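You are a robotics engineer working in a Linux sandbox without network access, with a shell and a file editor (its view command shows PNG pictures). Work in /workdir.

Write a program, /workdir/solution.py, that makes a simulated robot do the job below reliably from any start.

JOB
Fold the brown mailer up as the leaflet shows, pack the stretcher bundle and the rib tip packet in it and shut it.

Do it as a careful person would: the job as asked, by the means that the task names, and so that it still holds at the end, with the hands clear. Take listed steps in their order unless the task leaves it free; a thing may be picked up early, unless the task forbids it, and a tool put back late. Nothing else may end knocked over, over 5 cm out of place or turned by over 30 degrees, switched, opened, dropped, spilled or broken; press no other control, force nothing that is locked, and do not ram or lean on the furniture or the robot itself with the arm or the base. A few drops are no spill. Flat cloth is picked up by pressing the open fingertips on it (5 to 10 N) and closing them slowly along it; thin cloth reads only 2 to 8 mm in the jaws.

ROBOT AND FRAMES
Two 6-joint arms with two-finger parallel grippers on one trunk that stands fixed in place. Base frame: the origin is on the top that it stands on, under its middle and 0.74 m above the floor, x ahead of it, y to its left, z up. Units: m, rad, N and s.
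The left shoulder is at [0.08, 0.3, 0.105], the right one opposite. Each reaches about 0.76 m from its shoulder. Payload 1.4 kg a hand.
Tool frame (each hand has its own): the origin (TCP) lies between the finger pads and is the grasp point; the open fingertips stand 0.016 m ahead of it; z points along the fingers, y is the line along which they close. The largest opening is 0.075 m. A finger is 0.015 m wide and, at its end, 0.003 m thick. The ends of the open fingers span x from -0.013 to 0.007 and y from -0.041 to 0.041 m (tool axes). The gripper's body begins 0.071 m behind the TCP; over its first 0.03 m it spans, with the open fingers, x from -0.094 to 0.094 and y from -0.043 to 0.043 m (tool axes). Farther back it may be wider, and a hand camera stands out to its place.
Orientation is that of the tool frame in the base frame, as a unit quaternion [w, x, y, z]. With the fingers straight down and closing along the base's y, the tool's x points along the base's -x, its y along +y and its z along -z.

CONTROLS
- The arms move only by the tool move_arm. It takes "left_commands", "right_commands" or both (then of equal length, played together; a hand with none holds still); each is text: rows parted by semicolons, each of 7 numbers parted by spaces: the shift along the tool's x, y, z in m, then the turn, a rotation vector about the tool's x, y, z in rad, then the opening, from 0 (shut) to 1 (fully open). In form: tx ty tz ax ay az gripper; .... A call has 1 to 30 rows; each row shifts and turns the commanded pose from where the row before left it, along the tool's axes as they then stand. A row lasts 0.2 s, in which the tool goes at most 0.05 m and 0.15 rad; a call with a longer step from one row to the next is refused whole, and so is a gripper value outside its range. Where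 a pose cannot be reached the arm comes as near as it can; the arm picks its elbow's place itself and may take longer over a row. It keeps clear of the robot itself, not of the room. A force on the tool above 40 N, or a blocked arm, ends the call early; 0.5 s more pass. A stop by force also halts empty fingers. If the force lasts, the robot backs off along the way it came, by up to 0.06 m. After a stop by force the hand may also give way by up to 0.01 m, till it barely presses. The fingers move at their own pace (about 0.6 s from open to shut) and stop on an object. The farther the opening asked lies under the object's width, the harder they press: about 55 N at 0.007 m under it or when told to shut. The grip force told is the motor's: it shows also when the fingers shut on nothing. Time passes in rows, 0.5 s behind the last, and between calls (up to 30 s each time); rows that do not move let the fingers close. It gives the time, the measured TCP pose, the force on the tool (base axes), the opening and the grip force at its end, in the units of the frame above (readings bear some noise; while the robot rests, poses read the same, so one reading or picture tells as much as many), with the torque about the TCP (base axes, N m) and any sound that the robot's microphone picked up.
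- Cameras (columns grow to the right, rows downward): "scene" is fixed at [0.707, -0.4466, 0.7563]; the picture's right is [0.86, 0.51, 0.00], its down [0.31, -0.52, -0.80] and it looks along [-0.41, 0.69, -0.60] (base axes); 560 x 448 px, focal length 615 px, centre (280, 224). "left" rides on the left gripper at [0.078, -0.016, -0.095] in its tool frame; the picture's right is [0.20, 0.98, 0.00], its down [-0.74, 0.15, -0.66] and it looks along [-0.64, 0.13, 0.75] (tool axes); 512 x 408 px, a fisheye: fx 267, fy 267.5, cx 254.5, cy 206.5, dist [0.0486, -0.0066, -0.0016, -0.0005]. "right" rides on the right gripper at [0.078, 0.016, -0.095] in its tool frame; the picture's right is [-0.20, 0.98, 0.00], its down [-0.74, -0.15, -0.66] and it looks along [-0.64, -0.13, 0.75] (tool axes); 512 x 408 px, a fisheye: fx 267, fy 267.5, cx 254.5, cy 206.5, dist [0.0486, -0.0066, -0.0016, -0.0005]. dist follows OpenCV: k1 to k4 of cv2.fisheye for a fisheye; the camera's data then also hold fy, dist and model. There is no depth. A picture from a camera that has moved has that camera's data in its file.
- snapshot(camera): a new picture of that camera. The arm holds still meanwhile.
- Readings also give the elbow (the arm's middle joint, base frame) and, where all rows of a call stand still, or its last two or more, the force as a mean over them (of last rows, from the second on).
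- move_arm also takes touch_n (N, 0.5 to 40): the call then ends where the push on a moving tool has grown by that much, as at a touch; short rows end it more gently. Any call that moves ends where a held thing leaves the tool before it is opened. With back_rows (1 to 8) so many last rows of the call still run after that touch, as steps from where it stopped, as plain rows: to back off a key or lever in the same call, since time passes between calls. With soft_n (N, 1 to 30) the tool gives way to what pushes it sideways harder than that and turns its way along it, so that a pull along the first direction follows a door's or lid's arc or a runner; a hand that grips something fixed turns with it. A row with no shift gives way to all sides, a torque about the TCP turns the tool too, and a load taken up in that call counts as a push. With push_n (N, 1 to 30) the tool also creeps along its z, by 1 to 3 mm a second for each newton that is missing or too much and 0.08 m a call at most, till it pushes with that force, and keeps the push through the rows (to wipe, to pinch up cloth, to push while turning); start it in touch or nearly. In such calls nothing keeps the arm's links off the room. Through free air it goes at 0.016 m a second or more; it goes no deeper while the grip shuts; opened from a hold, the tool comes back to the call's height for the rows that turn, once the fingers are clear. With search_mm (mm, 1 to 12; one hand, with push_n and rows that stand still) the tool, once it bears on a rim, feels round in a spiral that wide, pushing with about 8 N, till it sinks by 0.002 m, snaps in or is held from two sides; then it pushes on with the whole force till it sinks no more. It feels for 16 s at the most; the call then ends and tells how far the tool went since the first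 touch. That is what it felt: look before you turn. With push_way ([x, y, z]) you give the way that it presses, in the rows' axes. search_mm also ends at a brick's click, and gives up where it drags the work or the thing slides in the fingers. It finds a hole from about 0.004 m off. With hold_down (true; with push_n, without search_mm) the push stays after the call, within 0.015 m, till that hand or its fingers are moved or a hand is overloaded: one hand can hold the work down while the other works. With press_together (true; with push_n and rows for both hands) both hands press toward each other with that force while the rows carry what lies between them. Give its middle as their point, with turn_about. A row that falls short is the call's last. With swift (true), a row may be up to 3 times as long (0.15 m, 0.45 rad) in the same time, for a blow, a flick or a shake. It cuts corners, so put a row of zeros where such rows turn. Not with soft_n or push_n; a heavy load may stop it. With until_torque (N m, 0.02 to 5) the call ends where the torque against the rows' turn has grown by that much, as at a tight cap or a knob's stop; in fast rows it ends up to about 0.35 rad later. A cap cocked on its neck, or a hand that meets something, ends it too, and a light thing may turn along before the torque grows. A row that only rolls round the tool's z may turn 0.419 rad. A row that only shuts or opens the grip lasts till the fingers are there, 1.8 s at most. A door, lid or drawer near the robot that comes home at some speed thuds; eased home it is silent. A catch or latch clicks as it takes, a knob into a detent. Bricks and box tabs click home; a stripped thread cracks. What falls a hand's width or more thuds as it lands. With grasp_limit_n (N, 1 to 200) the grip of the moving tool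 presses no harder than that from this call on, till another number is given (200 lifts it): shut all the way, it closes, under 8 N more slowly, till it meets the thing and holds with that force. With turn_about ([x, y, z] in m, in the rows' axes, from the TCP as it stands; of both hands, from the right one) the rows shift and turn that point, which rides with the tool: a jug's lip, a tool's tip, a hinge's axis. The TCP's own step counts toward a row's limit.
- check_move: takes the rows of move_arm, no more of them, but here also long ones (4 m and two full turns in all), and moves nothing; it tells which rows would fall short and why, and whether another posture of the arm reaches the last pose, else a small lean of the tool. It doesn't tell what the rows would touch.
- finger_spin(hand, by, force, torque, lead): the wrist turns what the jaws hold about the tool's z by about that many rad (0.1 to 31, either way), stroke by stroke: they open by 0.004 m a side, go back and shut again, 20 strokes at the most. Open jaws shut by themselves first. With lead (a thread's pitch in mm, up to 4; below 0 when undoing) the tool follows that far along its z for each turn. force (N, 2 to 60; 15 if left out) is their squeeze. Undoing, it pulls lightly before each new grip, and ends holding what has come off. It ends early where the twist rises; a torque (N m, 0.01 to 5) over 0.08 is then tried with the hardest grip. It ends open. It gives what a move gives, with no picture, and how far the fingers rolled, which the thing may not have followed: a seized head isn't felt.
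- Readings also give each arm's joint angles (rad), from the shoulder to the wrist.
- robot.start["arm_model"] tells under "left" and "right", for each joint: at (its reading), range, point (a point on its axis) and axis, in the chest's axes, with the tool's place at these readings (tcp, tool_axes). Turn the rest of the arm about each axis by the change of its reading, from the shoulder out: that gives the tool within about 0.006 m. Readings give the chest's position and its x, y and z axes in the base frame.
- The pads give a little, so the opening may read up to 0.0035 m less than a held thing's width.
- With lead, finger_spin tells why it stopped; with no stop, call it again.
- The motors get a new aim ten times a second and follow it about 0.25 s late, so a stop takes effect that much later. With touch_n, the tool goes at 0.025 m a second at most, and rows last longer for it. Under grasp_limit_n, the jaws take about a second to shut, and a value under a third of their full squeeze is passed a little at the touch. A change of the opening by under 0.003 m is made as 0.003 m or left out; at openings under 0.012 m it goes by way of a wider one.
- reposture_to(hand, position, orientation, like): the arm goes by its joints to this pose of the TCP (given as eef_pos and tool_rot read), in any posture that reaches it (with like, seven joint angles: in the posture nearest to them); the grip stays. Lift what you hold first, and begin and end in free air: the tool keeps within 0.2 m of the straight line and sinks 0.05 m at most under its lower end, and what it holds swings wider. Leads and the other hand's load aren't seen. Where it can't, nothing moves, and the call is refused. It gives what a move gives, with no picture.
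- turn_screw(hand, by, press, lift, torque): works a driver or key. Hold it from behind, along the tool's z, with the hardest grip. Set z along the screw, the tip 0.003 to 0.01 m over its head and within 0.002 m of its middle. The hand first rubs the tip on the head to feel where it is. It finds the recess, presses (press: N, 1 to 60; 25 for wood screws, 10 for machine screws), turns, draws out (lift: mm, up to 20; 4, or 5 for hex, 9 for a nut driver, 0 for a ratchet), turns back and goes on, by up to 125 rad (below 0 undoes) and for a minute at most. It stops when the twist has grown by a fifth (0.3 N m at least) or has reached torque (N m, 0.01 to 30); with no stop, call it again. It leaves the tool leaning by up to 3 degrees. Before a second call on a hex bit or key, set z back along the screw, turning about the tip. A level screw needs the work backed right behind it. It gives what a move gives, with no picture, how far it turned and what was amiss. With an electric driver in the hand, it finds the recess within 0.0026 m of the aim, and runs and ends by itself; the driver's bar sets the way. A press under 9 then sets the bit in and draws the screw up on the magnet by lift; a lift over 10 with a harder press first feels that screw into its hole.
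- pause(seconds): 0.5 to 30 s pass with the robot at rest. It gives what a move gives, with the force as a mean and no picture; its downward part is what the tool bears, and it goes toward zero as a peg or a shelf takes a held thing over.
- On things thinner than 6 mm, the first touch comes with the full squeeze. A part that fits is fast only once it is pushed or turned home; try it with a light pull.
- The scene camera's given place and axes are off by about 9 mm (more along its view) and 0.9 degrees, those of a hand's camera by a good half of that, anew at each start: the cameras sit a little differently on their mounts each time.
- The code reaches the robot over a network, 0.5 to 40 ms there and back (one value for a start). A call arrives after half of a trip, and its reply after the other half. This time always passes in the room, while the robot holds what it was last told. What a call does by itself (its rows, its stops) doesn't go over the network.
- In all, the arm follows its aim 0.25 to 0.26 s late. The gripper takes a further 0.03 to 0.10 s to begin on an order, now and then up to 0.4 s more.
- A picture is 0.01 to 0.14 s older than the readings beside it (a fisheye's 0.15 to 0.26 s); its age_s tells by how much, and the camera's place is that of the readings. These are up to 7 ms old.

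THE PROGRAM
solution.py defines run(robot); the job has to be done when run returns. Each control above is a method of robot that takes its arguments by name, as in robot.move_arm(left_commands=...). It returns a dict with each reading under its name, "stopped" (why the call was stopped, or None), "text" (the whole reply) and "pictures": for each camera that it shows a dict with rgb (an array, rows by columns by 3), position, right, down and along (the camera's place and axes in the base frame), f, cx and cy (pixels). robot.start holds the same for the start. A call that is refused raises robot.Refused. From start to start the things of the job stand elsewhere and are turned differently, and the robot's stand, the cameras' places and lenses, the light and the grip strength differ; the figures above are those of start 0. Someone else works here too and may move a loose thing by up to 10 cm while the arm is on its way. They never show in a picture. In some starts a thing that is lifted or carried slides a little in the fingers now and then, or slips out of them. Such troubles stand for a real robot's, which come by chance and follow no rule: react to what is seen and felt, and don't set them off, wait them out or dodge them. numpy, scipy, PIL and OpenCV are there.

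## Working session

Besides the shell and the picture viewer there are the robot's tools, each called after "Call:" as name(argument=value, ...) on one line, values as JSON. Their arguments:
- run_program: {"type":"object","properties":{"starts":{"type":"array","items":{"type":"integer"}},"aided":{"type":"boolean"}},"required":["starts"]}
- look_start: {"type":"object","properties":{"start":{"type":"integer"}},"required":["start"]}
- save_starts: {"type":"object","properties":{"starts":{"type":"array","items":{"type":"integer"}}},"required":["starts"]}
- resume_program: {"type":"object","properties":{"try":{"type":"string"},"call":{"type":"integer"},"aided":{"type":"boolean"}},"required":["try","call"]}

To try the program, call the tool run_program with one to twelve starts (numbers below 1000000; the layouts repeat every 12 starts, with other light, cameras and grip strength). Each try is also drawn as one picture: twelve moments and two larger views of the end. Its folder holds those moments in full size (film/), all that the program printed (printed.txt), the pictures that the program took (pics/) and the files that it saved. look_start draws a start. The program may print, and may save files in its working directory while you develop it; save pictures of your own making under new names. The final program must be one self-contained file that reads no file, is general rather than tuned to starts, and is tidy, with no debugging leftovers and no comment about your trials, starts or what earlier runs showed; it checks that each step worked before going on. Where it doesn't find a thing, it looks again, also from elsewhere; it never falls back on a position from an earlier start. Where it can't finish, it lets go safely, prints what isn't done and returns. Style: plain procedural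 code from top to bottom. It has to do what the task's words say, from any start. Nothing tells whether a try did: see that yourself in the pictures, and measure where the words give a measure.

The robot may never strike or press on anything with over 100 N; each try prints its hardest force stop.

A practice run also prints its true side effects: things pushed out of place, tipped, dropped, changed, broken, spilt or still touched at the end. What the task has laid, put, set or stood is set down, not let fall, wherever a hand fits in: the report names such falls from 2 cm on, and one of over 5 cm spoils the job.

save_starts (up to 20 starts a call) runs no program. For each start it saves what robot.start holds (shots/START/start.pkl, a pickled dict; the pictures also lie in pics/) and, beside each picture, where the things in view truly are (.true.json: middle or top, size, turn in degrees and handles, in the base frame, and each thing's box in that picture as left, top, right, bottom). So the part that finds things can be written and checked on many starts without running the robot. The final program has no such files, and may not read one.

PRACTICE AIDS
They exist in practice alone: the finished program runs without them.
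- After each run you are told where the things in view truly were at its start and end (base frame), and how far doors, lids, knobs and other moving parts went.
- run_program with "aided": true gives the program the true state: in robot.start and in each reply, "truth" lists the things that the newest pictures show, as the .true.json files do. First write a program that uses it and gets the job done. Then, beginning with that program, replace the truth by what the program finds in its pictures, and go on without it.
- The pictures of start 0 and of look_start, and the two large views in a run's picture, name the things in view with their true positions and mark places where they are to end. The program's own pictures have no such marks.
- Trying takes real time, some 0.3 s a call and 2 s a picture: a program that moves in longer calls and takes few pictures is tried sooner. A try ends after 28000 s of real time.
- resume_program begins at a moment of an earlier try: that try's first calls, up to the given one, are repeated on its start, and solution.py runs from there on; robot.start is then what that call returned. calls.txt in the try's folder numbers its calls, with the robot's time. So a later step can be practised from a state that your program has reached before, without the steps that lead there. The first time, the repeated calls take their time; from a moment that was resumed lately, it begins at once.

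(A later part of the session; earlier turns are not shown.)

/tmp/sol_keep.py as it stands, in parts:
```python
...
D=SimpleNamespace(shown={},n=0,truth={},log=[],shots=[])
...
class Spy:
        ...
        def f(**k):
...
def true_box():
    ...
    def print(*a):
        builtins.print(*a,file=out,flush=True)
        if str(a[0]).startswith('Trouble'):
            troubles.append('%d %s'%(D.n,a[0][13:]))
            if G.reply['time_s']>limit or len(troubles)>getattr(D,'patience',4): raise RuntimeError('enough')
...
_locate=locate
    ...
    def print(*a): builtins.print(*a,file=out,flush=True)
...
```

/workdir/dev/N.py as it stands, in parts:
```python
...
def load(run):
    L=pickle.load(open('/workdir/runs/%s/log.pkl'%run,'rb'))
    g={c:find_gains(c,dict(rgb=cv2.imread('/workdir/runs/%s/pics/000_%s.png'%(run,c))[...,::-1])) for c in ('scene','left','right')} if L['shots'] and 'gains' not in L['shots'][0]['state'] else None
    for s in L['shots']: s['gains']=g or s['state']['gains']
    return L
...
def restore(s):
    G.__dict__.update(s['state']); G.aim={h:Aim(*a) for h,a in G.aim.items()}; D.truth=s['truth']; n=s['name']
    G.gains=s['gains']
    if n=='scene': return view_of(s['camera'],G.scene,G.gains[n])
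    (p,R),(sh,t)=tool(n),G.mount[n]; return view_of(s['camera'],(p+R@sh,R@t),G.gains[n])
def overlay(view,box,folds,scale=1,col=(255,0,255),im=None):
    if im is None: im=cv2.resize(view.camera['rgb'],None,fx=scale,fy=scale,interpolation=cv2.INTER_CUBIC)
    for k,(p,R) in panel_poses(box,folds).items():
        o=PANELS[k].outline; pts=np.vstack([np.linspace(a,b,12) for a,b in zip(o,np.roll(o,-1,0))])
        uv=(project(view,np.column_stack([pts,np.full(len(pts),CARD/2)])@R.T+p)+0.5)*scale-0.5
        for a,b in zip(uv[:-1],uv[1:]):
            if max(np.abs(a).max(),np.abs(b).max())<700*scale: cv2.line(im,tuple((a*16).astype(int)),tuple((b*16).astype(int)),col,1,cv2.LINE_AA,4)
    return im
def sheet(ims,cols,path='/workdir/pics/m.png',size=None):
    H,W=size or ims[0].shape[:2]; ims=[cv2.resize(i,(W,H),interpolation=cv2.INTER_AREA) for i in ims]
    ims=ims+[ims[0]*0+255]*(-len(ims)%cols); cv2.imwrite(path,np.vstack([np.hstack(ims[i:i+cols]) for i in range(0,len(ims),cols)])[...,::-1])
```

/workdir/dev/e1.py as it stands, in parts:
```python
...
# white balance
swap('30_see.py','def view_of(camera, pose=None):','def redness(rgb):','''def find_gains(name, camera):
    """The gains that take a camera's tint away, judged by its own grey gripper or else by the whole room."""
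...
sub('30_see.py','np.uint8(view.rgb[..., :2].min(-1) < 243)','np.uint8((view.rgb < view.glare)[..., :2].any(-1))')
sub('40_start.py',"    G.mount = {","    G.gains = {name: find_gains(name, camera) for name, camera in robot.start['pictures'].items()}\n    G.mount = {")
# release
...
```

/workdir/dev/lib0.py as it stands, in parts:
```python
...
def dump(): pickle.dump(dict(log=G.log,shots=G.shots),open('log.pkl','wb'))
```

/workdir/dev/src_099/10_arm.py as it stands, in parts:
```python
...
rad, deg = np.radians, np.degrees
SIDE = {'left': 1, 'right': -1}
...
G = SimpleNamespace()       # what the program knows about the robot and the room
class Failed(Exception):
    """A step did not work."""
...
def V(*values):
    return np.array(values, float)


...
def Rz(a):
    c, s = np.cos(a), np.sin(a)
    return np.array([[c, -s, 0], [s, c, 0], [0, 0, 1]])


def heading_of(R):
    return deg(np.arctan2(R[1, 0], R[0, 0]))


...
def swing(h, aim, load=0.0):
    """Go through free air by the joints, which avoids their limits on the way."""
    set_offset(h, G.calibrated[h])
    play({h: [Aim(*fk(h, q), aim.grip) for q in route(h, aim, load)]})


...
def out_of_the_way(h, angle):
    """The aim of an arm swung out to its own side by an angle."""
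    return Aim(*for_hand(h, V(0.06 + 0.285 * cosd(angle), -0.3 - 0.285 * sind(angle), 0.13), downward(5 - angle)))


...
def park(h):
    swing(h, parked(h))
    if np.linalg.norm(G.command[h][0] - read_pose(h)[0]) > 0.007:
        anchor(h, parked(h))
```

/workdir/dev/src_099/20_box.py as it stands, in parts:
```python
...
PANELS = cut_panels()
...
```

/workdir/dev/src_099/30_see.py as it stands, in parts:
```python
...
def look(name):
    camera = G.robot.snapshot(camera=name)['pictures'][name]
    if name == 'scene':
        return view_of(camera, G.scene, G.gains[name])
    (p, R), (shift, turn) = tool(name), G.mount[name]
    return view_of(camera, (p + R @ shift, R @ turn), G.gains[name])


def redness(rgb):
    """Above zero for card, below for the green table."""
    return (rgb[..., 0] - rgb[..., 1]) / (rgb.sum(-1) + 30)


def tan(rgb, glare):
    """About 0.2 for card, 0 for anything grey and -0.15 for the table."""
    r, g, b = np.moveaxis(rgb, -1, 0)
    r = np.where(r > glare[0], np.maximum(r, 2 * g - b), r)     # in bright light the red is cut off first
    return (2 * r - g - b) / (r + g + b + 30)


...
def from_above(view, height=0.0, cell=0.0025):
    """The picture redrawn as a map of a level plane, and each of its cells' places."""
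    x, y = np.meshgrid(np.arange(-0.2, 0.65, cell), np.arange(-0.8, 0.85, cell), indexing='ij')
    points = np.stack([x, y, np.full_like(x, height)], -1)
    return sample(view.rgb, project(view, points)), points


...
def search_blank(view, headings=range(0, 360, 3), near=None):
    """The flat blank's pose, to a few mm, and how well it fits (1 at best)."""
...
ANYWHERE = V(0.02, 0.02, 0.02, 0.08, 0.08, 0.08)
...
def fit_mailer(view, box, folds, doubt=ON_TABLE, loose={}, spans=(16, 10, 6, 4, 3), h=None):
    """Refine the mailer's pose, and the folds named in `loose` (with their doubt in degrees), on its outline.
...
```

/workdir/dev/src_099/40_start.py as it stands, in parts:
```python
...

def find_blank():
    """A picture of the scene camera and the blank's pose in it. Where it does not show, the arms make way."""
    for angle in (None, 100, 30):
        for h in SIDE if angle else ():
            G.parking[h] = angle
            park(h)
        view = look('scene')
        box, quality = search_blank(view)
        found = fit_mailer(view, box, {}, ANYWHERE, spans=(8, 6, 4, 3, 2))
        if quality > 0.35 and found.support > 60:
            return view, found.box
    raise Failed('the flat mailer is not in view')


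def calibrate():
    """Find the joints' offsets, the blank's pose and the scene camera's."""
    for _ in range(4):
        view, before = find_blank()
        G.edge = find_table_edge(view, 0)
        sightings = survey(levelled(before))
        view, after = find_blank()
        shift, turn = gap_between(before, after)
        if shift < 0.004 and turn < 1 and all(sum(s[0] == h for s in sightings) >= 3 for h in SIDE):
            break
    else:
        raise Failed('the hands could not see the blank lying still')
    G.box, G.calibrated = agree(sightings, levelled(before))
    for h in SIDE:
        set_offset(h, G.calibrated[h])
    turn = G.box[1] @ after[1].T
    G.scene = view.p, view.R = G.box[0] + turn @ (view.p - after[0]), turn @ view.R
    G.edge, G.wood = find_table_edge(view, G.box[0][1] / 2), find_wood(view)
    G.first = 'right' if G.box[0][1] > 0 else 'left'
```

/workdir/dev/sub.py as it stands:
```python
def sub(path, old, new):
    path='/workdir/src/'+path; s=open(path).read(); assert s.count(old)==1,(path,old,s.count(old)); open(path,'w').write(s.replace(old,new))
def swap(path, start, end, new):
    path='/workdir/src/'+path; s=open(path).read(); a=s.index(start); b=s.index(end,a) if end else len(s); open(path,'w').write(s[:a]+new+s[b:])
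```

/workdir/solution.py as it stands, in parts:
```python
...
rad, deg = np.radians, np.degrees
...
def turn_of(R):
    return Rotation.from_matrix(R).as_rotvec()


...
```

```bash
cd /workdir/dev && cat > c42.py <<'E'
from N import *
import N,sys
ims=[]
for run in sys.argv[1:]:
    L=load(run)
    for s in [s for s in L['shots'] if s['name']=='scene' and s['state']['scene'] is None]:
        v=restore(s); G.wood=np.zeros((1,1),np.float32); v.wood=G.wood
        box,q=search_blank(v); f=fit_mailer(v,box,{},ANYWHERE,spans=(8,6,4,3,2))
        print(run,s['n'],G.parking,round(q,2),f.support,f.traced,((f.box[0]-true_box()[0])*1000).round())
        ims.append(overlay(v,f.box,{},1.5))
sheet(ims[:6],3,size=(448,560))
E
python3 c42.py 100_start221
```

```text
100_start221 3 {'left': 80, 'right': 50} 0.51 0 1 [ 264. -568.    0.]
100_start221 6 {'left': 100, 'right': 100} 0.52 0 1 [-106. -643.    0.]
100_start221 9 {'left': 30, 'right': 30} 0.69 273 278 [ 5. -5. -2.]
100_start221 53 {'left': 30, 'right': 30} 0.69 272 278 [ 6. -5. -2.]
```

View /workdir/pics/m.png

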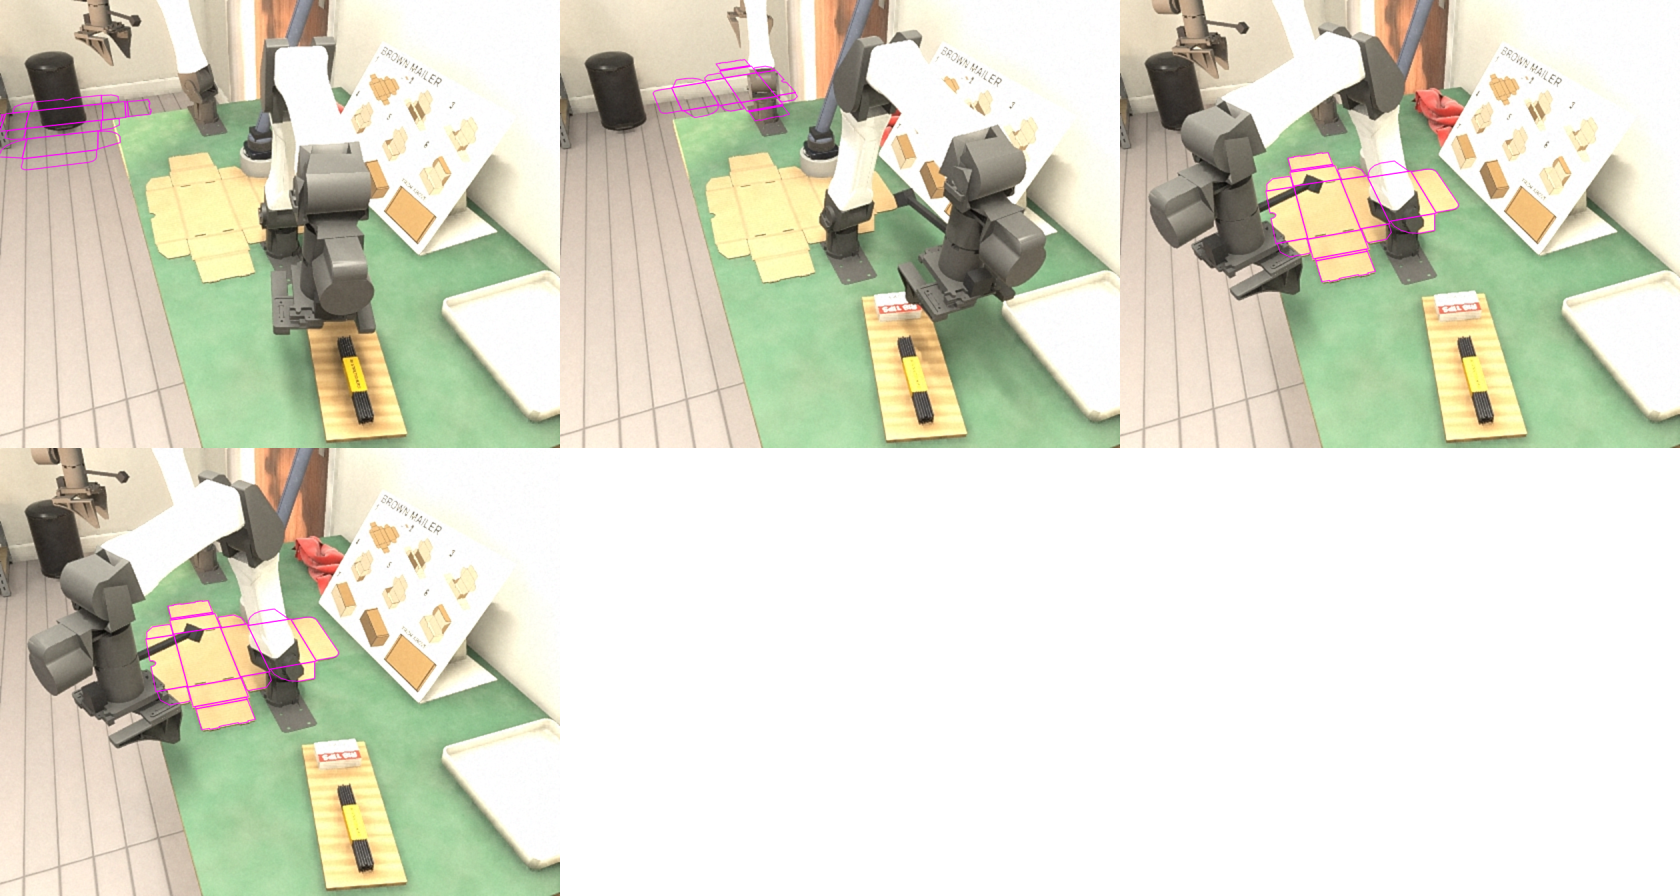

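```bash
cd /workdir/dev && ls /workdir/shots | wc -l; ls /workdir/runs | wc -l; cat > c43.py <<'E'
from N import *
import N,sys,multiprocessing
def search2(view, mode, headings=range(0, 360, 3), near=None):
    cell = 0.005
    rgb, points = from_above(view, cell=cell)
    red = redness(rgb)
    card = red > 0.03 if mode==0 else tan(rgb, view.glare) > 0.09
    score = cv2.copyMakeBorder(card.astype(np.float32) - (red < -0.03)*(1 if mode==0 else ~card), 64, 64, 64, 64, cv2.BORDER_CONSTANT).astype(np.float32)
    best = (-2, None); M=0*points[...,0]-2
    for heading in headings:
        shape = np.zeros((129, 129), np.uint8)
        for panel in PANELS.values():
            corners = (panel.outline @ Rz(rad(heading))[:2, :2].T / cell + 64)[:, ::-1]
            cv2.fillPoly(shape, [np.round(corners * 16).astype(np.int32)], 1, shift=4)
        pattern = 2.0 * shape - cv2.dilate(shape, np.ones((11, 11), np.uint8))
        fits = cv2.matchTemplate(score, pattern.astype(np.float32), cv2.TM_CCORR) / np.abs(pattern).sum()
        if near is not None:
            fits[np.linalg.norm(points - near, axis=-1) > 0.08] = -1
        M=np.maximum(M,fits)
        if fits.max() > best[0]:
            best = fits.max(), (points[np.unravel_index(fits.argmax(), fits.shape)], Rz(rad(heading)))
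    return best[1], best[0], M[np.linalg.norm(points-best[1][0],axis=-1)>0.25].max()
def job(run):
    try: L=load(run)
    except Exception: return []
    out=[]
    for s in [s for s in L['shots'] if s['name']=='scene' and s['state'].get('scene',1) is None and s['truth']][:1]+[s for s in L['shots'] if s['name']!='scene' and s['state'].get('scene',1) is None and s['truth']][::3]:
        try:
            v=restore(s); G.wood=np.zeros((1,1),np.float32); v.wood=G.wood; c,B=true_box()
        except Exception as e: continue
        r=[]
        for mode in (0,1):
            if s['name']=='scene': box,q,q2=search2(v,mode)
            else: box,q,q2=search2(v,mode,heading_of(B)+1+np.arange(-9,10,3),c+V(.005,.005,0))
            f=fit_mailer(v,box,{},ANYWHERE,spans=(8,6,4,3,2) if s['name']=='scene' else (30,24,16,10,6,4,3,3))
            r.append((q,q2,f.support,f.traced,1000*np.linalg.norm(box[0]-c)))
        out.append((run,s['n'],s['name'],r))
    return out
if __name__=='__main__':
    runs=sorted(r.split('/')[-2] for r in glob.glob('/workdir/runs/*/log.pkl'))
    last={int(r.split('start')[1]):r for r in runs}
    print(len(last))
    with multiprocessing.Pool(2) as p: res=sum(p.map(job,list(last.values()),1),[])
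    pickle.dump(res,open('/tmp/c43.pkl','wb'))
    for kind in (True,False):
        R=[r for r in res if (r[2]=='scene')==kind]
        for m in (0,1):
            a=np.array([r[3][m] for r in R]); print('scene' if kind else 'hand',m,len(a),'q',np.percentile(a[:,0],[0,5,50]).round(2),'margin',np.percentile(a[:,0]-a[:,1],[0,5,50]).round(2),'ok',((a[:,2]>60)&(a[:,2]>.7*a[:,3])).sum(),'err',np.percentile(a[:,4],[50,95,100]).round())
E
time python3 c43.py
```

```text
92
210
101
scene 0 91 q [0.44 0.6  0.82] margin [0.01 0.21 0.5 ] ok 90 err [ 18.  40. 626.]
scene 1 91 q [0.45 0.66 0.82] margin [0.16 0.22 0.5 ] ok 91 err [18. 42. 57.]
hand 0 351 q [0.   0.21 0.51] margin [1.   1.21 1.51] ok 329 err [19. 73. 85.]
hand 1 351 q [0.   0.25 0.52] margin [1.   1.25 1.52] ok 330 err [19. 75. 85.][ WARN:0@0.478] global loadsave.cpp:275 findDecoder imread_('/workdir/runs/069_start5/pics/000_scene.png'): can't open/read file: check file path/integrity
[ WARN:0@8.489] global loadsave.cpp:275 findDecoder imread_('/workdir/runs/074_start27/pics/000_scene.png'): can't open/read file: check file path/integrity
[ WARN:0@16.475] global loadsave.cpp:275 findDecoder imread_('/workdir/runs/075_start35/pics/000_scene.png'): can't open/read file: check file path/integrity
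[ WARN:0@34.346] global loadsave.cpp:275 findDecoder imread_('/workdir/runs/080_start59/pics/000_scene.png'): can't open/read file: check file path/integrity
[ WARN:0@55.315] global loadsave.cpp:275 findDecoder imread_('/workdir/runs/085_start162/pics/000_scene.png'): can't open/read file: check file path/integrity
[ WARN:0@55.369] global loadsave.cpp:275 findDecoder imread_('/workdir/runs/086_start163/pics/000_scene.png'): can't open/read file: check file path/integrity

real	2m20.260s
user	4m24.637s
sys	0m5.745s
```

```bash
cd /workdir/dev && python3 - <<'E'
from sub import *
sub('30_see.py','''    red = redness(rgb)
    score = cv2.copyMakeBorder((red > 0.03).astype(np.float32) - (red < -0.03), 64, 64, 64, 64, cv2.BORDER_CONSTANT)
''','''    score = np.select([tan(rgb, view.glare) > 0.09, redness(rgb) < -0.03], [1, -1])
    score = cv2.copyMakeBorder(np.float32(score), 64, 64, 64, 64, cv2.BORDER_CONSTANT)
''')
swap('40_start.py','def find_blank','def calibrate','''def find_blank():
    """A picture of the scene camera and the blank's pose in it. Where it does not show, the arms make way."""
    for angle in (None, 100, 30):
        for h in SIDE if angle else ():
            swing(h, out_of_the_way(h, angle))
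        view = look('scene')
        for h in SIDE if angle else ():
            park(h)
        box, quality = search_blank(view)
        found = fit_mailer(view, box, {}, ANYWHERE, spans=(8, 6, 4, 3, 2))
        if quality > 0.35 and found.support > 60:
            return view, found.box
    raise Failed('the flat mailer is not in view')


''')
E
cat sub.py; sed -n '/^def find_blank/,/^def calibrate/p' ../src/40_start.py; cat x0.py; grep -n "G.parking" ../src/*.py; cat dbg.py
```

```text
def sub(path, old, new):
    path='/workdir/src/'+path; s=open(path).read(); assert s.count(old)==1,(path,old,s.count(old)); open(path,'w').write(s.replace(old,new))
def swap(path, start, end, new):
    path='/workdir/src/'+path; s=open(path).read(); a=s.index(start); b=s.index(end,a) if end else len(s); open(path,'w').write(s[:a]+new+s[b:])
def find_blank():
    """A picture of the scene camera and the blank's pose in it. Where it does not show, the arms make way."""
    for angle in (None, 100, 30):
        for h in SIDE if angle else ():
            swing(h, out_of_the_way(h, angle))
        view = look('scene')
        for h in SIDE if angle else ():
            park(h)
        box, quality = search_blank(view)
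        found = fit_mailer(view, box, {}, ANYWHERE, spans=(8, 6, 4, 3, 2))
        if quality > 0.35 and found.support > 60:
            return view, found.box
    raise Failed('the flat mailer is not in view')


def calibrate():
def linger():
    G.reply=G.robot.pause(seconds=30); look('scene')
def run(robot): practice(robot,extra=[linger])
D.patience=2
../src/10_arm.py:418:    return out_of_the_way(h, G.parking[h])
../src/40_start.py:29:    G.parking = {h: best_parking(h, robot.start['pictures']['scene']) for h in SIDE}
# ---- practice wrapper (never in the final program)
import pickle, traceback
D=SimpleNamespace(shown={},n=0,truth={},log=[],shots=[])
SHORT={'front':'fw','back':'bw','lid':'l','tuck':'lt','front ear':'fe','back ear':'be','outer':'ow','top':'wt','inner':'iw','wing':'lw'}
LONG={'front':'front wall','back':'back wall','lid':'lid','tuck':'tuck flap','front ear':'front ear','back ear':'back ear','outer':'outer wall','top':'wall top','inner':'inner wall','wing':'lid wing'}
def tname(k):
    s,_,r=k.partition(' ')
    return 'brown mailer '+(OTHER[s]+' '+LONG[r] if s in SIDE else LONG.get(k,''))
def sname(k):
    s,_,r=k.partition(' '); return s[0].upper()+SHORT[r] if s in SIDE else SHORT[k]
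def note(r):
    for t in r.get('truth') or []: D.truth[t['name']]=dict(t,n=D.n)
def strip(r): return {k:v for k,v in r.items() if k not in('pictures',)}
class Spy:
    def __init__(s,r): s.r=r; s.start=r.start; s.Refused=r.Refused; note(r.start)
    def __getattr__(s,name):
        def f(**k):
            D.n+=1; r=getattr(s.r,name)(**k); note(r)
            if name=='snapshot':
                c=k['camera']; D.shots.append(dict(n=D.n,name=c,camera=r['pictures'][c],truth=dict(D.truth),state=state(),tag=getattr(D,'tag',''),obs=getattr(D,'obs',None)))
            else:
                D.log.append(dict(n=D.n,name=name,r=strip(r),command=dict(getattr(G,'command',{})),truth=dict(D.truth)))
                for kk,v in r.items():
                    if v and ('reach' in kk or kk=='stopped' or 'sound' in kk or 'heard' in kk): print('  !',D.n,kk,str(v)[:160])
            return r
        return f
def state(): return pickle.loads(pickle.dumps({k:(strip(v) if k=='reply' else {h:tuple(a) for h,a in v.items()} if k=='aim' else None if k=='carried' else v) for k,v in G.__dict__.items() if k!='robot'}))
def true_box():
    m=D.truth['brown mailer']; R=Rz(rad(m['yaw']-90)); A=[];B=[]
    for k in ('front','back','lid','tuck','left outer','right outer','left top','right top','left inner','right inner'):
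        t=D.truth.get(tname(k))
        if t and t.get('n')==m.get('n'): A.append(t['axis']); B.append(PANELS[k].axis)
    if m['tilt']>0 and len(A)>1 and np.linalg.matrix_rank(np.array(B))>1: R=Rotation.align_vectors(A,B)[0].as_matrix()
    p=V(*m['centre'])-R@V(0,0,0.0015)+getattr(G,'dbg_shift',0)
    if m['centre'][2]<0.0025: p[2]=0
    return p,R
def true_folds(): return {k:D.truth[tname(k)]['now'] for k in PANELS if k!='bottom' and tname(k) in D.truth}
def use_truth(): G.box=true_box(); G.folds=true_folds()
def st(tag='',*hands):
    s='%d %s'%(D.n,tag)
    if D.truth:
        c,B=true_box(); s+=' box %d,%d,%d th %.0f'%(*(1000*c).round(),heading_of(B))+(' pitch %.0f roll %.0f'%(-deg(B[2,0]),deg(B[2,1])) if B[2,2]<0.9998 else '')+' |'
        s+=' '.join('%s=%.0f%s'%(sname(k),a,'?'*(D.truth[tname(k)].get('n',0)<D.n)) for k,a in true_folds().items() if abs(a)>1.5 and (tag.startswith('==') or tag=='FAILED' or abs(a-D.shown.get(k,0))>1.5))
        D.shown.update({k:a for k,a in true_folds().items() if abs(a-D.shown.get(k,0))>1.5})
    for h in hands:
        p,R=tool(h); c,B=G.box or (ZERO,np.eye(3)); a=G.aim[h]
        s+=' | %s tip %s err %s %.0fdeg w%.1f'%(h[0],(B.T@(p+R@TIP-c)*1000).round().astype(int),(B.T@(p-a.p)*1000).round().astype(int),deg(np.linalg.norm(turn_of(R@a.R.T))),1000*width(h))
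    print(s)
def chk():
    c,B=true_box(); print('   est err mm',((G.box[0]-c)*1000).round(1),'deg',deg(turn_of(G.box[1]@B.T)).round(1))
def dbg_good(name,h,hold,way,pose):
    print(name,h,hold,way,(1000*(pose[0]-D.truth[name]['centre']-G.dbg_shift)).round(1) if name in D.truth else '')
def info():
    G.dbg_shift=0
    if D.truth: chk(); G.dbg_shift=(G.box[0]-true_box()[0])*[1,1,0]
    print('edge',round(G.edge,3),G.first,G.parking,[deg(G.offset[h]).round(1).tolist() for h in SIDE])
def save(tag):
    pickle.dump(dict(state(),n=D.n,truth=D.truth),open('s%d.pkl'%D.n,'wb')); st('== '+tag+' done t=%.0f'%G.reply['time_s'])
def practice(robot,first=0,last=99,resume=None,extra=[],limit=1500):
    global print
    import builtins
    out=open('log.txt','w'); troubles=[]
    def print(*a):
        builtins.print(*a,file=out,flush=True)
        if str(a[0]).startswith('Trouble'):
            troubles.append('%d %s'%(D.n,a[0][13:]))
            if G.reply['time_s']>limit or len(troubles)>getattr(D,'patience',4): raise RuntimeError('enough')
    robot=Spy(robot); D.live=True; end='all done'
    try:
        if resume:
            if '*' in resume:
                import glob
                resume=[f[14:-4] for f in sorted(glob.glob('/workdir/runs/%s.pkl'%resume)) for r in [pickle.load(open(f,'rb'))['reply']] if abs(r['time_s']-robot.start['time_s'])<0.3 and np.allclose(r['left_eef_pos']+r['right_eef_pos'],list(robot.start['left_eef_pos'])+list(robot.start['right_eef_pos']),atol=2e-3)][-1]; print('resume',resume)
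            s=pickle.load(open('/workdir/runs/%s.pkl'%resume,'rb')); D.n=s.pop('n'); D.truth={**s.pop('truth'),**D.truth}; G.__dict__.update(s); G.robot=robot
            G.aim={h:Aim(*a) for h,a in G.aim.items()}; G.parking=s.get('parking',dict(left=50,right=50))
        else:
            D.tag='start'; wake(robot); calibrate(); info(); find_goods(); save('start')
        for k,step in list(enumerate(steps()))[first:last]:
            D.tag=step[0]; attempt(*step); save('%d %s'%(k,step[0]))
        for step in extra: D.tag=step.__name__; step(); save(D.tag)
    except Exception as e: print(traceback.format_exc()[-500:]); st('FAILED','left','right'); end='FAILED in %s: %r'%(D.tag,e)
    finally: builtins.print(end,D.n,troubles); pickle.dump(dict(log=D.log,shots=D.shots),open('log.pkl','wb'))

_locate=locate
def locate(camera,names,tilted):
    """vision, compared with the truth"""
    D.obs=(camera,names,tilted); before=G.box
    f=_locate(camera,names,tilted); D.obs=None
    if not getattr(D,'live',False): return f
    s='   %d %s'%(D.n,camera[0].upper())+(' %d/%d m%.2f'%(f.support,f.traced,f.missing) if f else ' NOT FOUND '+' '.join('%d/%d m%.2f'%(f.support,f.traced,f.missing) for f in D.tries))
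    if f: s+=' moved %.0f'%(1000*np.linalg.norm(G.box[0]-before[0]))
    if f and D.truth:
        c,B=true_box(); F=true_folds()
        s+=' err %s %.1f '%(((G.box[0]-c)*1000).round().astype(int),deg(turn_of(G.box[1]@B.T))[2])+' '.join('%s%+.0f'%(sname(n),G.folds[n]-v) for n,v in F.items() if abs(G.folds[n]-v)>(3 if n in names else 9))
    if f and camera in SIDE: s+=' dq %s'%deg(f.offset).round(1)
    print(s); return f
def rewind(robot,run,call):
    """the state right after a call in the middle of a step"""
    L=pickle.load(open('/workdir/runs/%s/log.pkl'%run,'rb')); s=[s for s in L['shots'] if s['n']<=call][-1]
    G.__dict__.update(s['state']); G.aim={h:Aim(*a) for h,a in G.aim.items()}; G.parking=s['state'].get('parking',dict(left=50,right=50))
    if s['obs']:
        class Still:
            def snapshot(self,camera): return dict(pictures={camera:s['camera']})
        G.robot=Still(); f=_locate(*s['obs'])
        if f and s['name'] in SIDE: G.offset[s['name']]=G.offset[s['name']]+f.offset
    e=[e for e in L['log'] if e['n']<=call][-1]; G.reply=e['r']; G.command=dict(e['command']); G.robot=robot; D.n=call; D.truth={**e['truth'],**D.truth}
    for h in SIDE:
        if np.linalg.norm(G.command[h][0]-s['state']['command'][h][0])>1e-4: G.aim[h]=Aim(*tool(h))
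def trial(robot,run,call,*jobs):
    global print
    import builtins
    out=open('log.txt','w')
    def print(*a): builtins.print(*a,file=out,flush=True)
    robot=Spy(robot); rewind(robot,run,call); D.live=True; D.tag='trial'
    try:
        for job in jobs: job()
    except Exception as e: print(traceback.format_exc()[-500:]); st('FAILED','left','right')
    finally: pickle.dump(dict(log=D.log,shots=D.shots),open('log.pkl','wb'))
```

```bash
cd /workdir/dev && cat > c44.py <<'E'
# all competing fits of logged sightings: python3 c44.py TAG RUNGLOB...
import sys,os,multiprocessing
from N import *
import N
def job(run):
    L=load(run); out=[]
    for s in L['shots']:
        if not s['obs'] or not s['truth'] or s['obs'][2]: continue
        restore(s); before=G.box
        if s['name']=='scene' and np.size(G.wood)<5: continue
        G.robot=SimpleNamespace(snapshot=lambda camera:dict(pictures={camera:s['camera']}))
        f=N._locate(*s['obs']); c,B=true_box()
        out.append((run,s['n'],s['name'],s['tag'],s['obs'][1],1000*(before[0]-c),[(t.support,t.traced,t.missing,t.good,1000*(t.box[0]-c),deg(turn_of(t.box[1]@B.T))[2]) for t in D.tries]))
    return out
if __name__=='__main__':
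    runs=[r.split('/')[-1] for g in sys.argv[2:] for r in sorted(glob.glob('/workdir/runs/'+g))]
    with multiprocessing.Pool(1) as p: res=sum(p.map(job,runs,1),[])
    pickle.dump(res,open('/tmp/c44_%s.pkl'%sys.argv[1],'wb'))
E
(nohup python3 c44.py a '100_*' '095_*' '091_*' > /tmp/c44.out 2>&1 &)
sed -i 's/D.patience=2/D.patience=4/' x0.py; cd /workdir; dev/mk dev/x0.py; tail -5 solution.py
```

```text
    finally: pickle.dump(dict(log=D.log,shots=D.shots),open('log.pkl','wb'))
def linger():
    G.reply=G.robot.pause(seconds=30); look('scene')
def run(robot): practice(robot,extra=[linger])
D.patience=4
```

Call:
run_program(starts=[221,228,229,230,231,232,233,234,235,236,237,238], aided=true)

```text
start 221: the program ran to its end; ended at 956 s after 395 calls; force stops 0; side effects: none; picture: runs/101_start221/film.png
truly, at the start (base frame, m): brown mailer middle [0.166, 0.118, 0.002], turned 87.0 degrees; stretcher bundle middle [0.071, 0.634, 0.018], turned 77.0 degrees; brown mailer inside top [0.162, 0.118, 0.003], turned 87.0 degrees; rib tip packet middle [0.034, 0.496, 0.019], turned -12.0 degrees; brown mailer right front ear middle [0.258, 0.234, 0.002], turned to -0.0 degrees (shut 90.0, open 0.0); brown mailer right inner wall middle [0.178, 0.319, 0.002], turned to 0.0 degrees (shut 90.0, open 0.0); brown mailer right wall top middle [0.176, 0.285, 0.002], turned to 0.0 degrees (shut 90.0, open 0.0); brown mailer right outer wall middle [0.174, 0.25, 0.002], turned to -0.0 degrees (shut 90.0, open 0.0); brown mailer front wall middle [0.251, 0.113, 0.002], turned to 0.0 degrees (shut 90.0, open 0.0); brown mailer right back ear middle [0.09, 0.244, 0.002], turned to 0.0 degrees (shut 90.0, open 0.0); brown mailer left inner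 wall middle [0.154, -0.084, 0.002], turned to 0.0 degrees (shut 90.0, open 0.0); brown mailer left front ear middle [0.243, -0.008, 0.002], turned to -0.0 degrees (shut 90.0, open 0.0); brown mailer left wall top middle [0.156, -0.049, 0.002], turned to 0.0 degrees (shut 90.0, open 0.0); brown mailer back wall middle [0.081, 0.123, 0.002], turned to -0.0 degrees (shut 90.0, open 0.0); brown mailer left outer wall middle [0.158, -0.015, 0.002], turned to -0.0 degrees (shut 90.0, open 0.0); brown mailer right lid wing middle [0.004, 0.24, 0.002], turned to 0.0 degrees (shut 90.0, open 0.0)
truly, at the end (base frame, m): brown mailer middle [0.257, 0.017, 0.002], turned 91.0 degrees; stretcher bundle middle [0.275, 0.02, 0.012], turned -88.0 degrees; rib tip packet middle [0.228, 0.041, 0.013], turned 90.0 degrees; goods board middle [0.059, 0.59, 0.005], turned -15.0 degrees; white tray middle [-0.245, 0.665, 0.015], turned 90.0 degrees; brown mailer left wall top middle [0.259, -0.08, 0.065], turned to 82.1 degrees (shut 90.0, open 0.0)
truly, parts that move: brown mailer right front ear turns from 90 (shut) to 0 (open) degrees: -0 at the start, -27.8 to 172 on the way, 89.5 at the end; brown mailer right inner wall turns from 90 (shut) to 0 (open) degrees: 0 at the start, 0 to 103.9 on the way, 95.6 at the end; brown mailer right wall top turns from 90 (shut) to 0 (open) degrees: 0 at the start, 0 to 99.4 on the way, 83.8 at the end; brown mailer right outer wall turns from 90 (shut) to 0 (open) degrees: -0 at the start, -0.8 to 90.4 on the way, 89.6 at the end; brown mailer front wall turns from 90 (shut) to 0 (open) degrees: 0 at the start, -2.9 to 148.2 on the way, 89.2 at the end; brown mailer right back ear turns from 90 (shut) to 0 (open) degrees: 0 at the start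, -4 to 172 on the way, 89.5 at the end; brown mailer left inner wall turns from 90 (shut) to 0 (open) degrees: 0 at the start, 0 to 110.2 on the way, 97.2 at the end; brown mailer left front ear turns from 90 (shut) to 0 (open) degrees: -0 at the start, -27.8 to 172 on the way, 89.5 at the end
all done 395 []

start 228: the program ran to its end; ended at 877 s after 364 calls; force stops 0; side effects: none; picture: runs/101_start228/film.png
truly, at the start (base frame, m): brown mailer middle [0.257, 0.204, 0.002], turned 52.0 degrees; stretcher bundle middle [0.125, 0.55, 0.018], turned -177.0 degrees; brown mailer inside top [0.254, 0.206, 0.003], turned 52.0 degrees; rib tip packet middle [0.268, 0.552, 0.019], turned 94.0 degrees; brown mailer right front ear middle [0.398, 0.248, 0.002], turned to -0.0 degrees (shut 90.0, open 0.0); brown mailer right wall top middle [0.36, 0.336, 0.002], turned to 0.0 degrees (shut 90.0, open 0.0); brown mailer right outer wall middle [0.338, 0.308, 0.002], turned to -0.0 degrees (shut 90.0, open 0.0); brown mailer right inner wall middle [0.381, 0.363, 0.002], turned to 0.0 degrees (shut 90.0, open 0.0); brown mailer right back ear middle [0.265, 0.351, 0.002], turned to 0.0 degrees (shut 90.0, open 0.0); brown mailer front wall middle [0.324, 0.151, 0.002], turned to 0.0 degrees (shut 90.0, open 0.0); brown mailer back wall middle [0.189, 0.256, 0.002], turned to -0.0 degrees (shut 90.0, open 0.0); brown mailer right lid wing middle [0.193, 0.397, 0.002], turned to 0.0 degrees (shut 90.0, open 0.0); brown mailer lid middle [0.123, 0.308, 0.002], turned to -0.0 degrees (shut 90.0, open 0.0); brown mailer left front ear middle [0.249, 0.056, 0.002], turned to -0.0 degrees (shut 90.0, open 0.0); brown mailer left outer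 wall middle [0.175, 0.099, 0.002], turned to -0.0 degrees (shut 90.0, open 0.0); brown mailer left back ear middle [0.116, 0.16, 0.002], turned to 0.0 degrees (shut 90.0, open 0.0)
truly, at the end (base frame, m): brown mailer middle [0.279, 0.02, 0.002], turned 89.0 degrees; stretcher bundle middle [0.299, 0.024, 0.012], turned -92.0 degrees; rib tip packet middle [0.253, 0.044, 0.013], turned -94.0 degrees; goods board middle [0.17, 0.551, 0.005], turned 91.0 degrees; brown mailer right wall top middle [0.28, 0.118, 0.065], turned to 82.7 degrees (shut 90.0, open 0.0); brown mailer right outer wall middle [0.28, 0.121, 0.033], turned to 89.6 degrees (shut 90.0, open 0.0); brown mailer right inner wall middle [0.28, 0.114, 0.034], turned to 96.6 degrees (shut 90.0, open 0.0); brown mailer right lid wing middle [0.279, 0.11, 0.039], turned to 89.1 degrees (shut 90.0, open 0.0)
truly, parts that move: brown mailer right front ear turns from 90 (shut) to 0 (open) degrees: -0 at the start, -25.8 to 172 on the way, 89.5 at the end; brown mailer right wall top turns from 90 (shut) to 0 (open) degrees: 0 at the start, 0 to 99.4 on the way, 82.7 at the end; brown mailer right outer wall turns from 90 (shut) to 0 (open) degrees: -0 at the start, -0.7 to 90.4 on the way, 89.6 at the end; brown mailer right inner wall turns from 90 (shut) to 0 (open) degrees: 0 at the start, 0 to 110.5 on the way, 96.6 at the end; brown mailer right back ear turns from 90 (shut) to 0 (open) degrees: 0 at the start, -2.2 to 172 on the way, 89.5 at the end; brown mailer front wall turns from 90 (shut) to 0 (open) degrees: 0 at the start, -2.5 to 147.2 on the way, 89.2 at the end; brown mailer back wall turns from 90 (shut) to 0 (open) degrees: -0 at the start, -0.2 to 143.4 on the way, 91.2 at the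 end; brown mailer right lid wing turns from 90 (shut) to 0 (open) degrees: 0 at the start, 0 to 172 on the way, 89.1 at the end
all done 364 []

start 229: the program ran to its end; ended at 1062 s after 425 calls; force stops 0; side effects: none; picture: runs/101_start229/film.png
truly, at the start (base frame, m): brown mailer middle [0.209, -0.174, 0.002], turned 92.0 degrees; stretcher bundle middle [0.059, 0.146, 0.018], turned -179.0 degrees; brown mailer inside top [0.205, -0.174, 0.003], turned 92.0 degrees; rib tip packet middle [0.202, 0.144, 0.019], turned 92.0 degrees; brown mailer left front ear middle [0.298, -0.292, 0.002], turned to -0.0 degrees (shut 90.0, open 0.0); brown mailer front wall middle [0.294, -0.171, 0.002], turned to -0.0 degrees (shut 90.0, open 0.0); brown mailer left outer wall middle [0.214, -0.306, 0.002], turned to -0.0 degrees (shut 90.0, open 0.0); brown mailer left wall top middle [0.215, -0.341, 0.002], turned to 0.0 degrees (shut 90.0, open 0.0); brown mailer left inner wall middle [0.216, -0.375, 0.002], turned to 0.0 degrees (shut 90.0, open 0.0); brown mailer left back ear middle [0.129, -0.298, 0.002], turned to 0.0 degrees (shut 90.0, open 0.0); brown mailer right front ear middle [0.289, -0.05, 0.002], turned to -0.0 degrees (shut 90.0, open 0.0); brown mailer back wall middle [0.124, -0.177, 0.002], turned to -0.0 degrees (shut 90.0, open 0.0); brown mailer right outer wall middle [0.205, -0.041, 0.002], turned to -0.0 degrees (shut 90.0, open 0.0); goods board middle [0.104, 0.146, 0.005], turned 89.0 degrees; brown mailer right inner wall middle [0.202, 0.028, 0.002], turned to 0.0 degrees (shut 90.0, open 0.0); brown mailer right wall top middle [0.203, -0.006, 0.002], turned to 0.0 degrees (shut 90.0, open 0.0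)
truly, at the end (base frame, m): brown mailer middle [0.253, -0.029, 0.002], turned 90.0 degrees; stretcher bundle middle [0.275, -0.03, 0.012], turned 92.0 degrees; rib tip packet middle [0.232, -0.062, 0.013], turned 95.0 degrees; red rosette middle [0.065, 0.625, 0.021], turned 90.0 degrees; square blue handle middle [0.065, 0.685, 0.037], turned 90.0 degrees; peg board middle [0.0, 0.655, 0.02], turned 90.0 degrees; short shaft middle [-0.065, 0.625, 0.097], turned 90.0 degrees; red cloth middle [-0.243, -0.595, 0.021], its own corners [[-0.193, -0.701, 0.015], [-0.247, -0.632, 0.001], [-0.176, -0.446, 0.001], [-0.281, -0.647, 0.001]], 27% lying open; goods board middle [0.104, 0.146, 0.005], turned 89.0 degrees; brown mailer right wall top middle [0.252, 0.069, 0.065], turned to 82.7 degrees (shut 90.0, open 0.0)
truly, parts that move: brown mailer left front ear turns from 90 (shut) to 0 (open) degrees: -0 at the start, -26.3 to 172 on the way, 89.5 at the end; brown mailer front wall turns from 90 (shut) to 0 (open) degrees: -0 at the start, -2.9 to 147.4 on the way, 89.2 at the end; brown mailer left outer wall turns from 90 (shut) to 0 (open) degrees: -0 at the start, -0.8 to 90.4 on the way, 89.6 at the end; brown mailer left wall top turns from 90 (shut) to 0 (open) degrees: 0 at the start, 0 to 99.4 on the way, 83.1 at the end; brown mailer left inner wall turns from 90 (shut) to 0 (open) degrees: 0 at the start, 0 to 98.5 on the way, 96.2 at the end; brown mailer left back ear turns from 90 (shut) to 0 (open) degrees: 0 at the start, -9.3 to 172 on the way, 89.5 at the end; brown mailer right front ear turns from 90 (shut) to 0 (open) degrees: -0 at the start, -26.3 to 172 on the way, 89.5 at the end; brown mailer back wall turns from 90 (shut) to 0 (open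) degrees: -0 at the start, -0.5 to 141.4 on the way, 91.2 at the end
all done 425 ['113 the back wall: the right hand has no hold of the card.']

start 230: the program ran to its end; ended at 864 s after 359 calls; force stops 0; side effects: none; picture: runs/101_start230/film.png
truly, at the start (base frame, m): brown mailer middle [0.21, 0.158, 0.002], turned 59.0 degrees; stretcher bundle middle [0.123, 0.602, 0.018], turned 104.0 degrees; brown mailer inside top [0.206, 0.161, 0.003], turned 59.0 degrees; rib tip packet middle [0.154, 0.462, 0.019], turned 15.0 degrees; brown mailer right inner wall middle [0.314, 0.331, 0.002], turned to 0.0 degrees (shut 90.0, open 0.0); brown mailer right front ear middle [0.344, 0.219, 0.002], turned to -0.0 degrees (shut 90.0, open 0.0); brown mailer right wall top middle [0.296, 0.302, 0.002], turned to 0.0 degrees (shut 90.0, open 0.0); brown mailer right outer wall middle [0.278, 0.272, 0.002], turned to -0.0 degrees (shut 90.0, open 0.0); brown mailer right back ear middle [0.2, 0.306, 0.002], turned to 0.0 degrees (shut 90.0, open 0.0); brown mailer front wall middle [0.283, 0.114, 0.002], turned to 0.0 degrees (shut 90.0, open 0.0); brown mailer back wall middle [0.136, 0.203, 0.002], turned to -0.0 degrees (shut 90.0, open 0.0); brown mailer right lid wing middle [0.123, 0.343, 0.002], turned to 0.0 degrees (shut 90.0, open 0.0); brown mailer left front ear middle [0.219, 0.011, 0.002], turned to -0.0 degrees (shut 90.0, open 0.0); brown mailer lid middle [0.065, 0.246, 0.002], turned to -0.0 degrees (shut 90.0, open 0.0); brown mailer left outer wall middle [0.141, 0.045, 0.002], turned to -0.0 degrees (shut 90.0, open 0.0); goods board middle [0.133, 0.558, 0.005], turned 12.0 degrees
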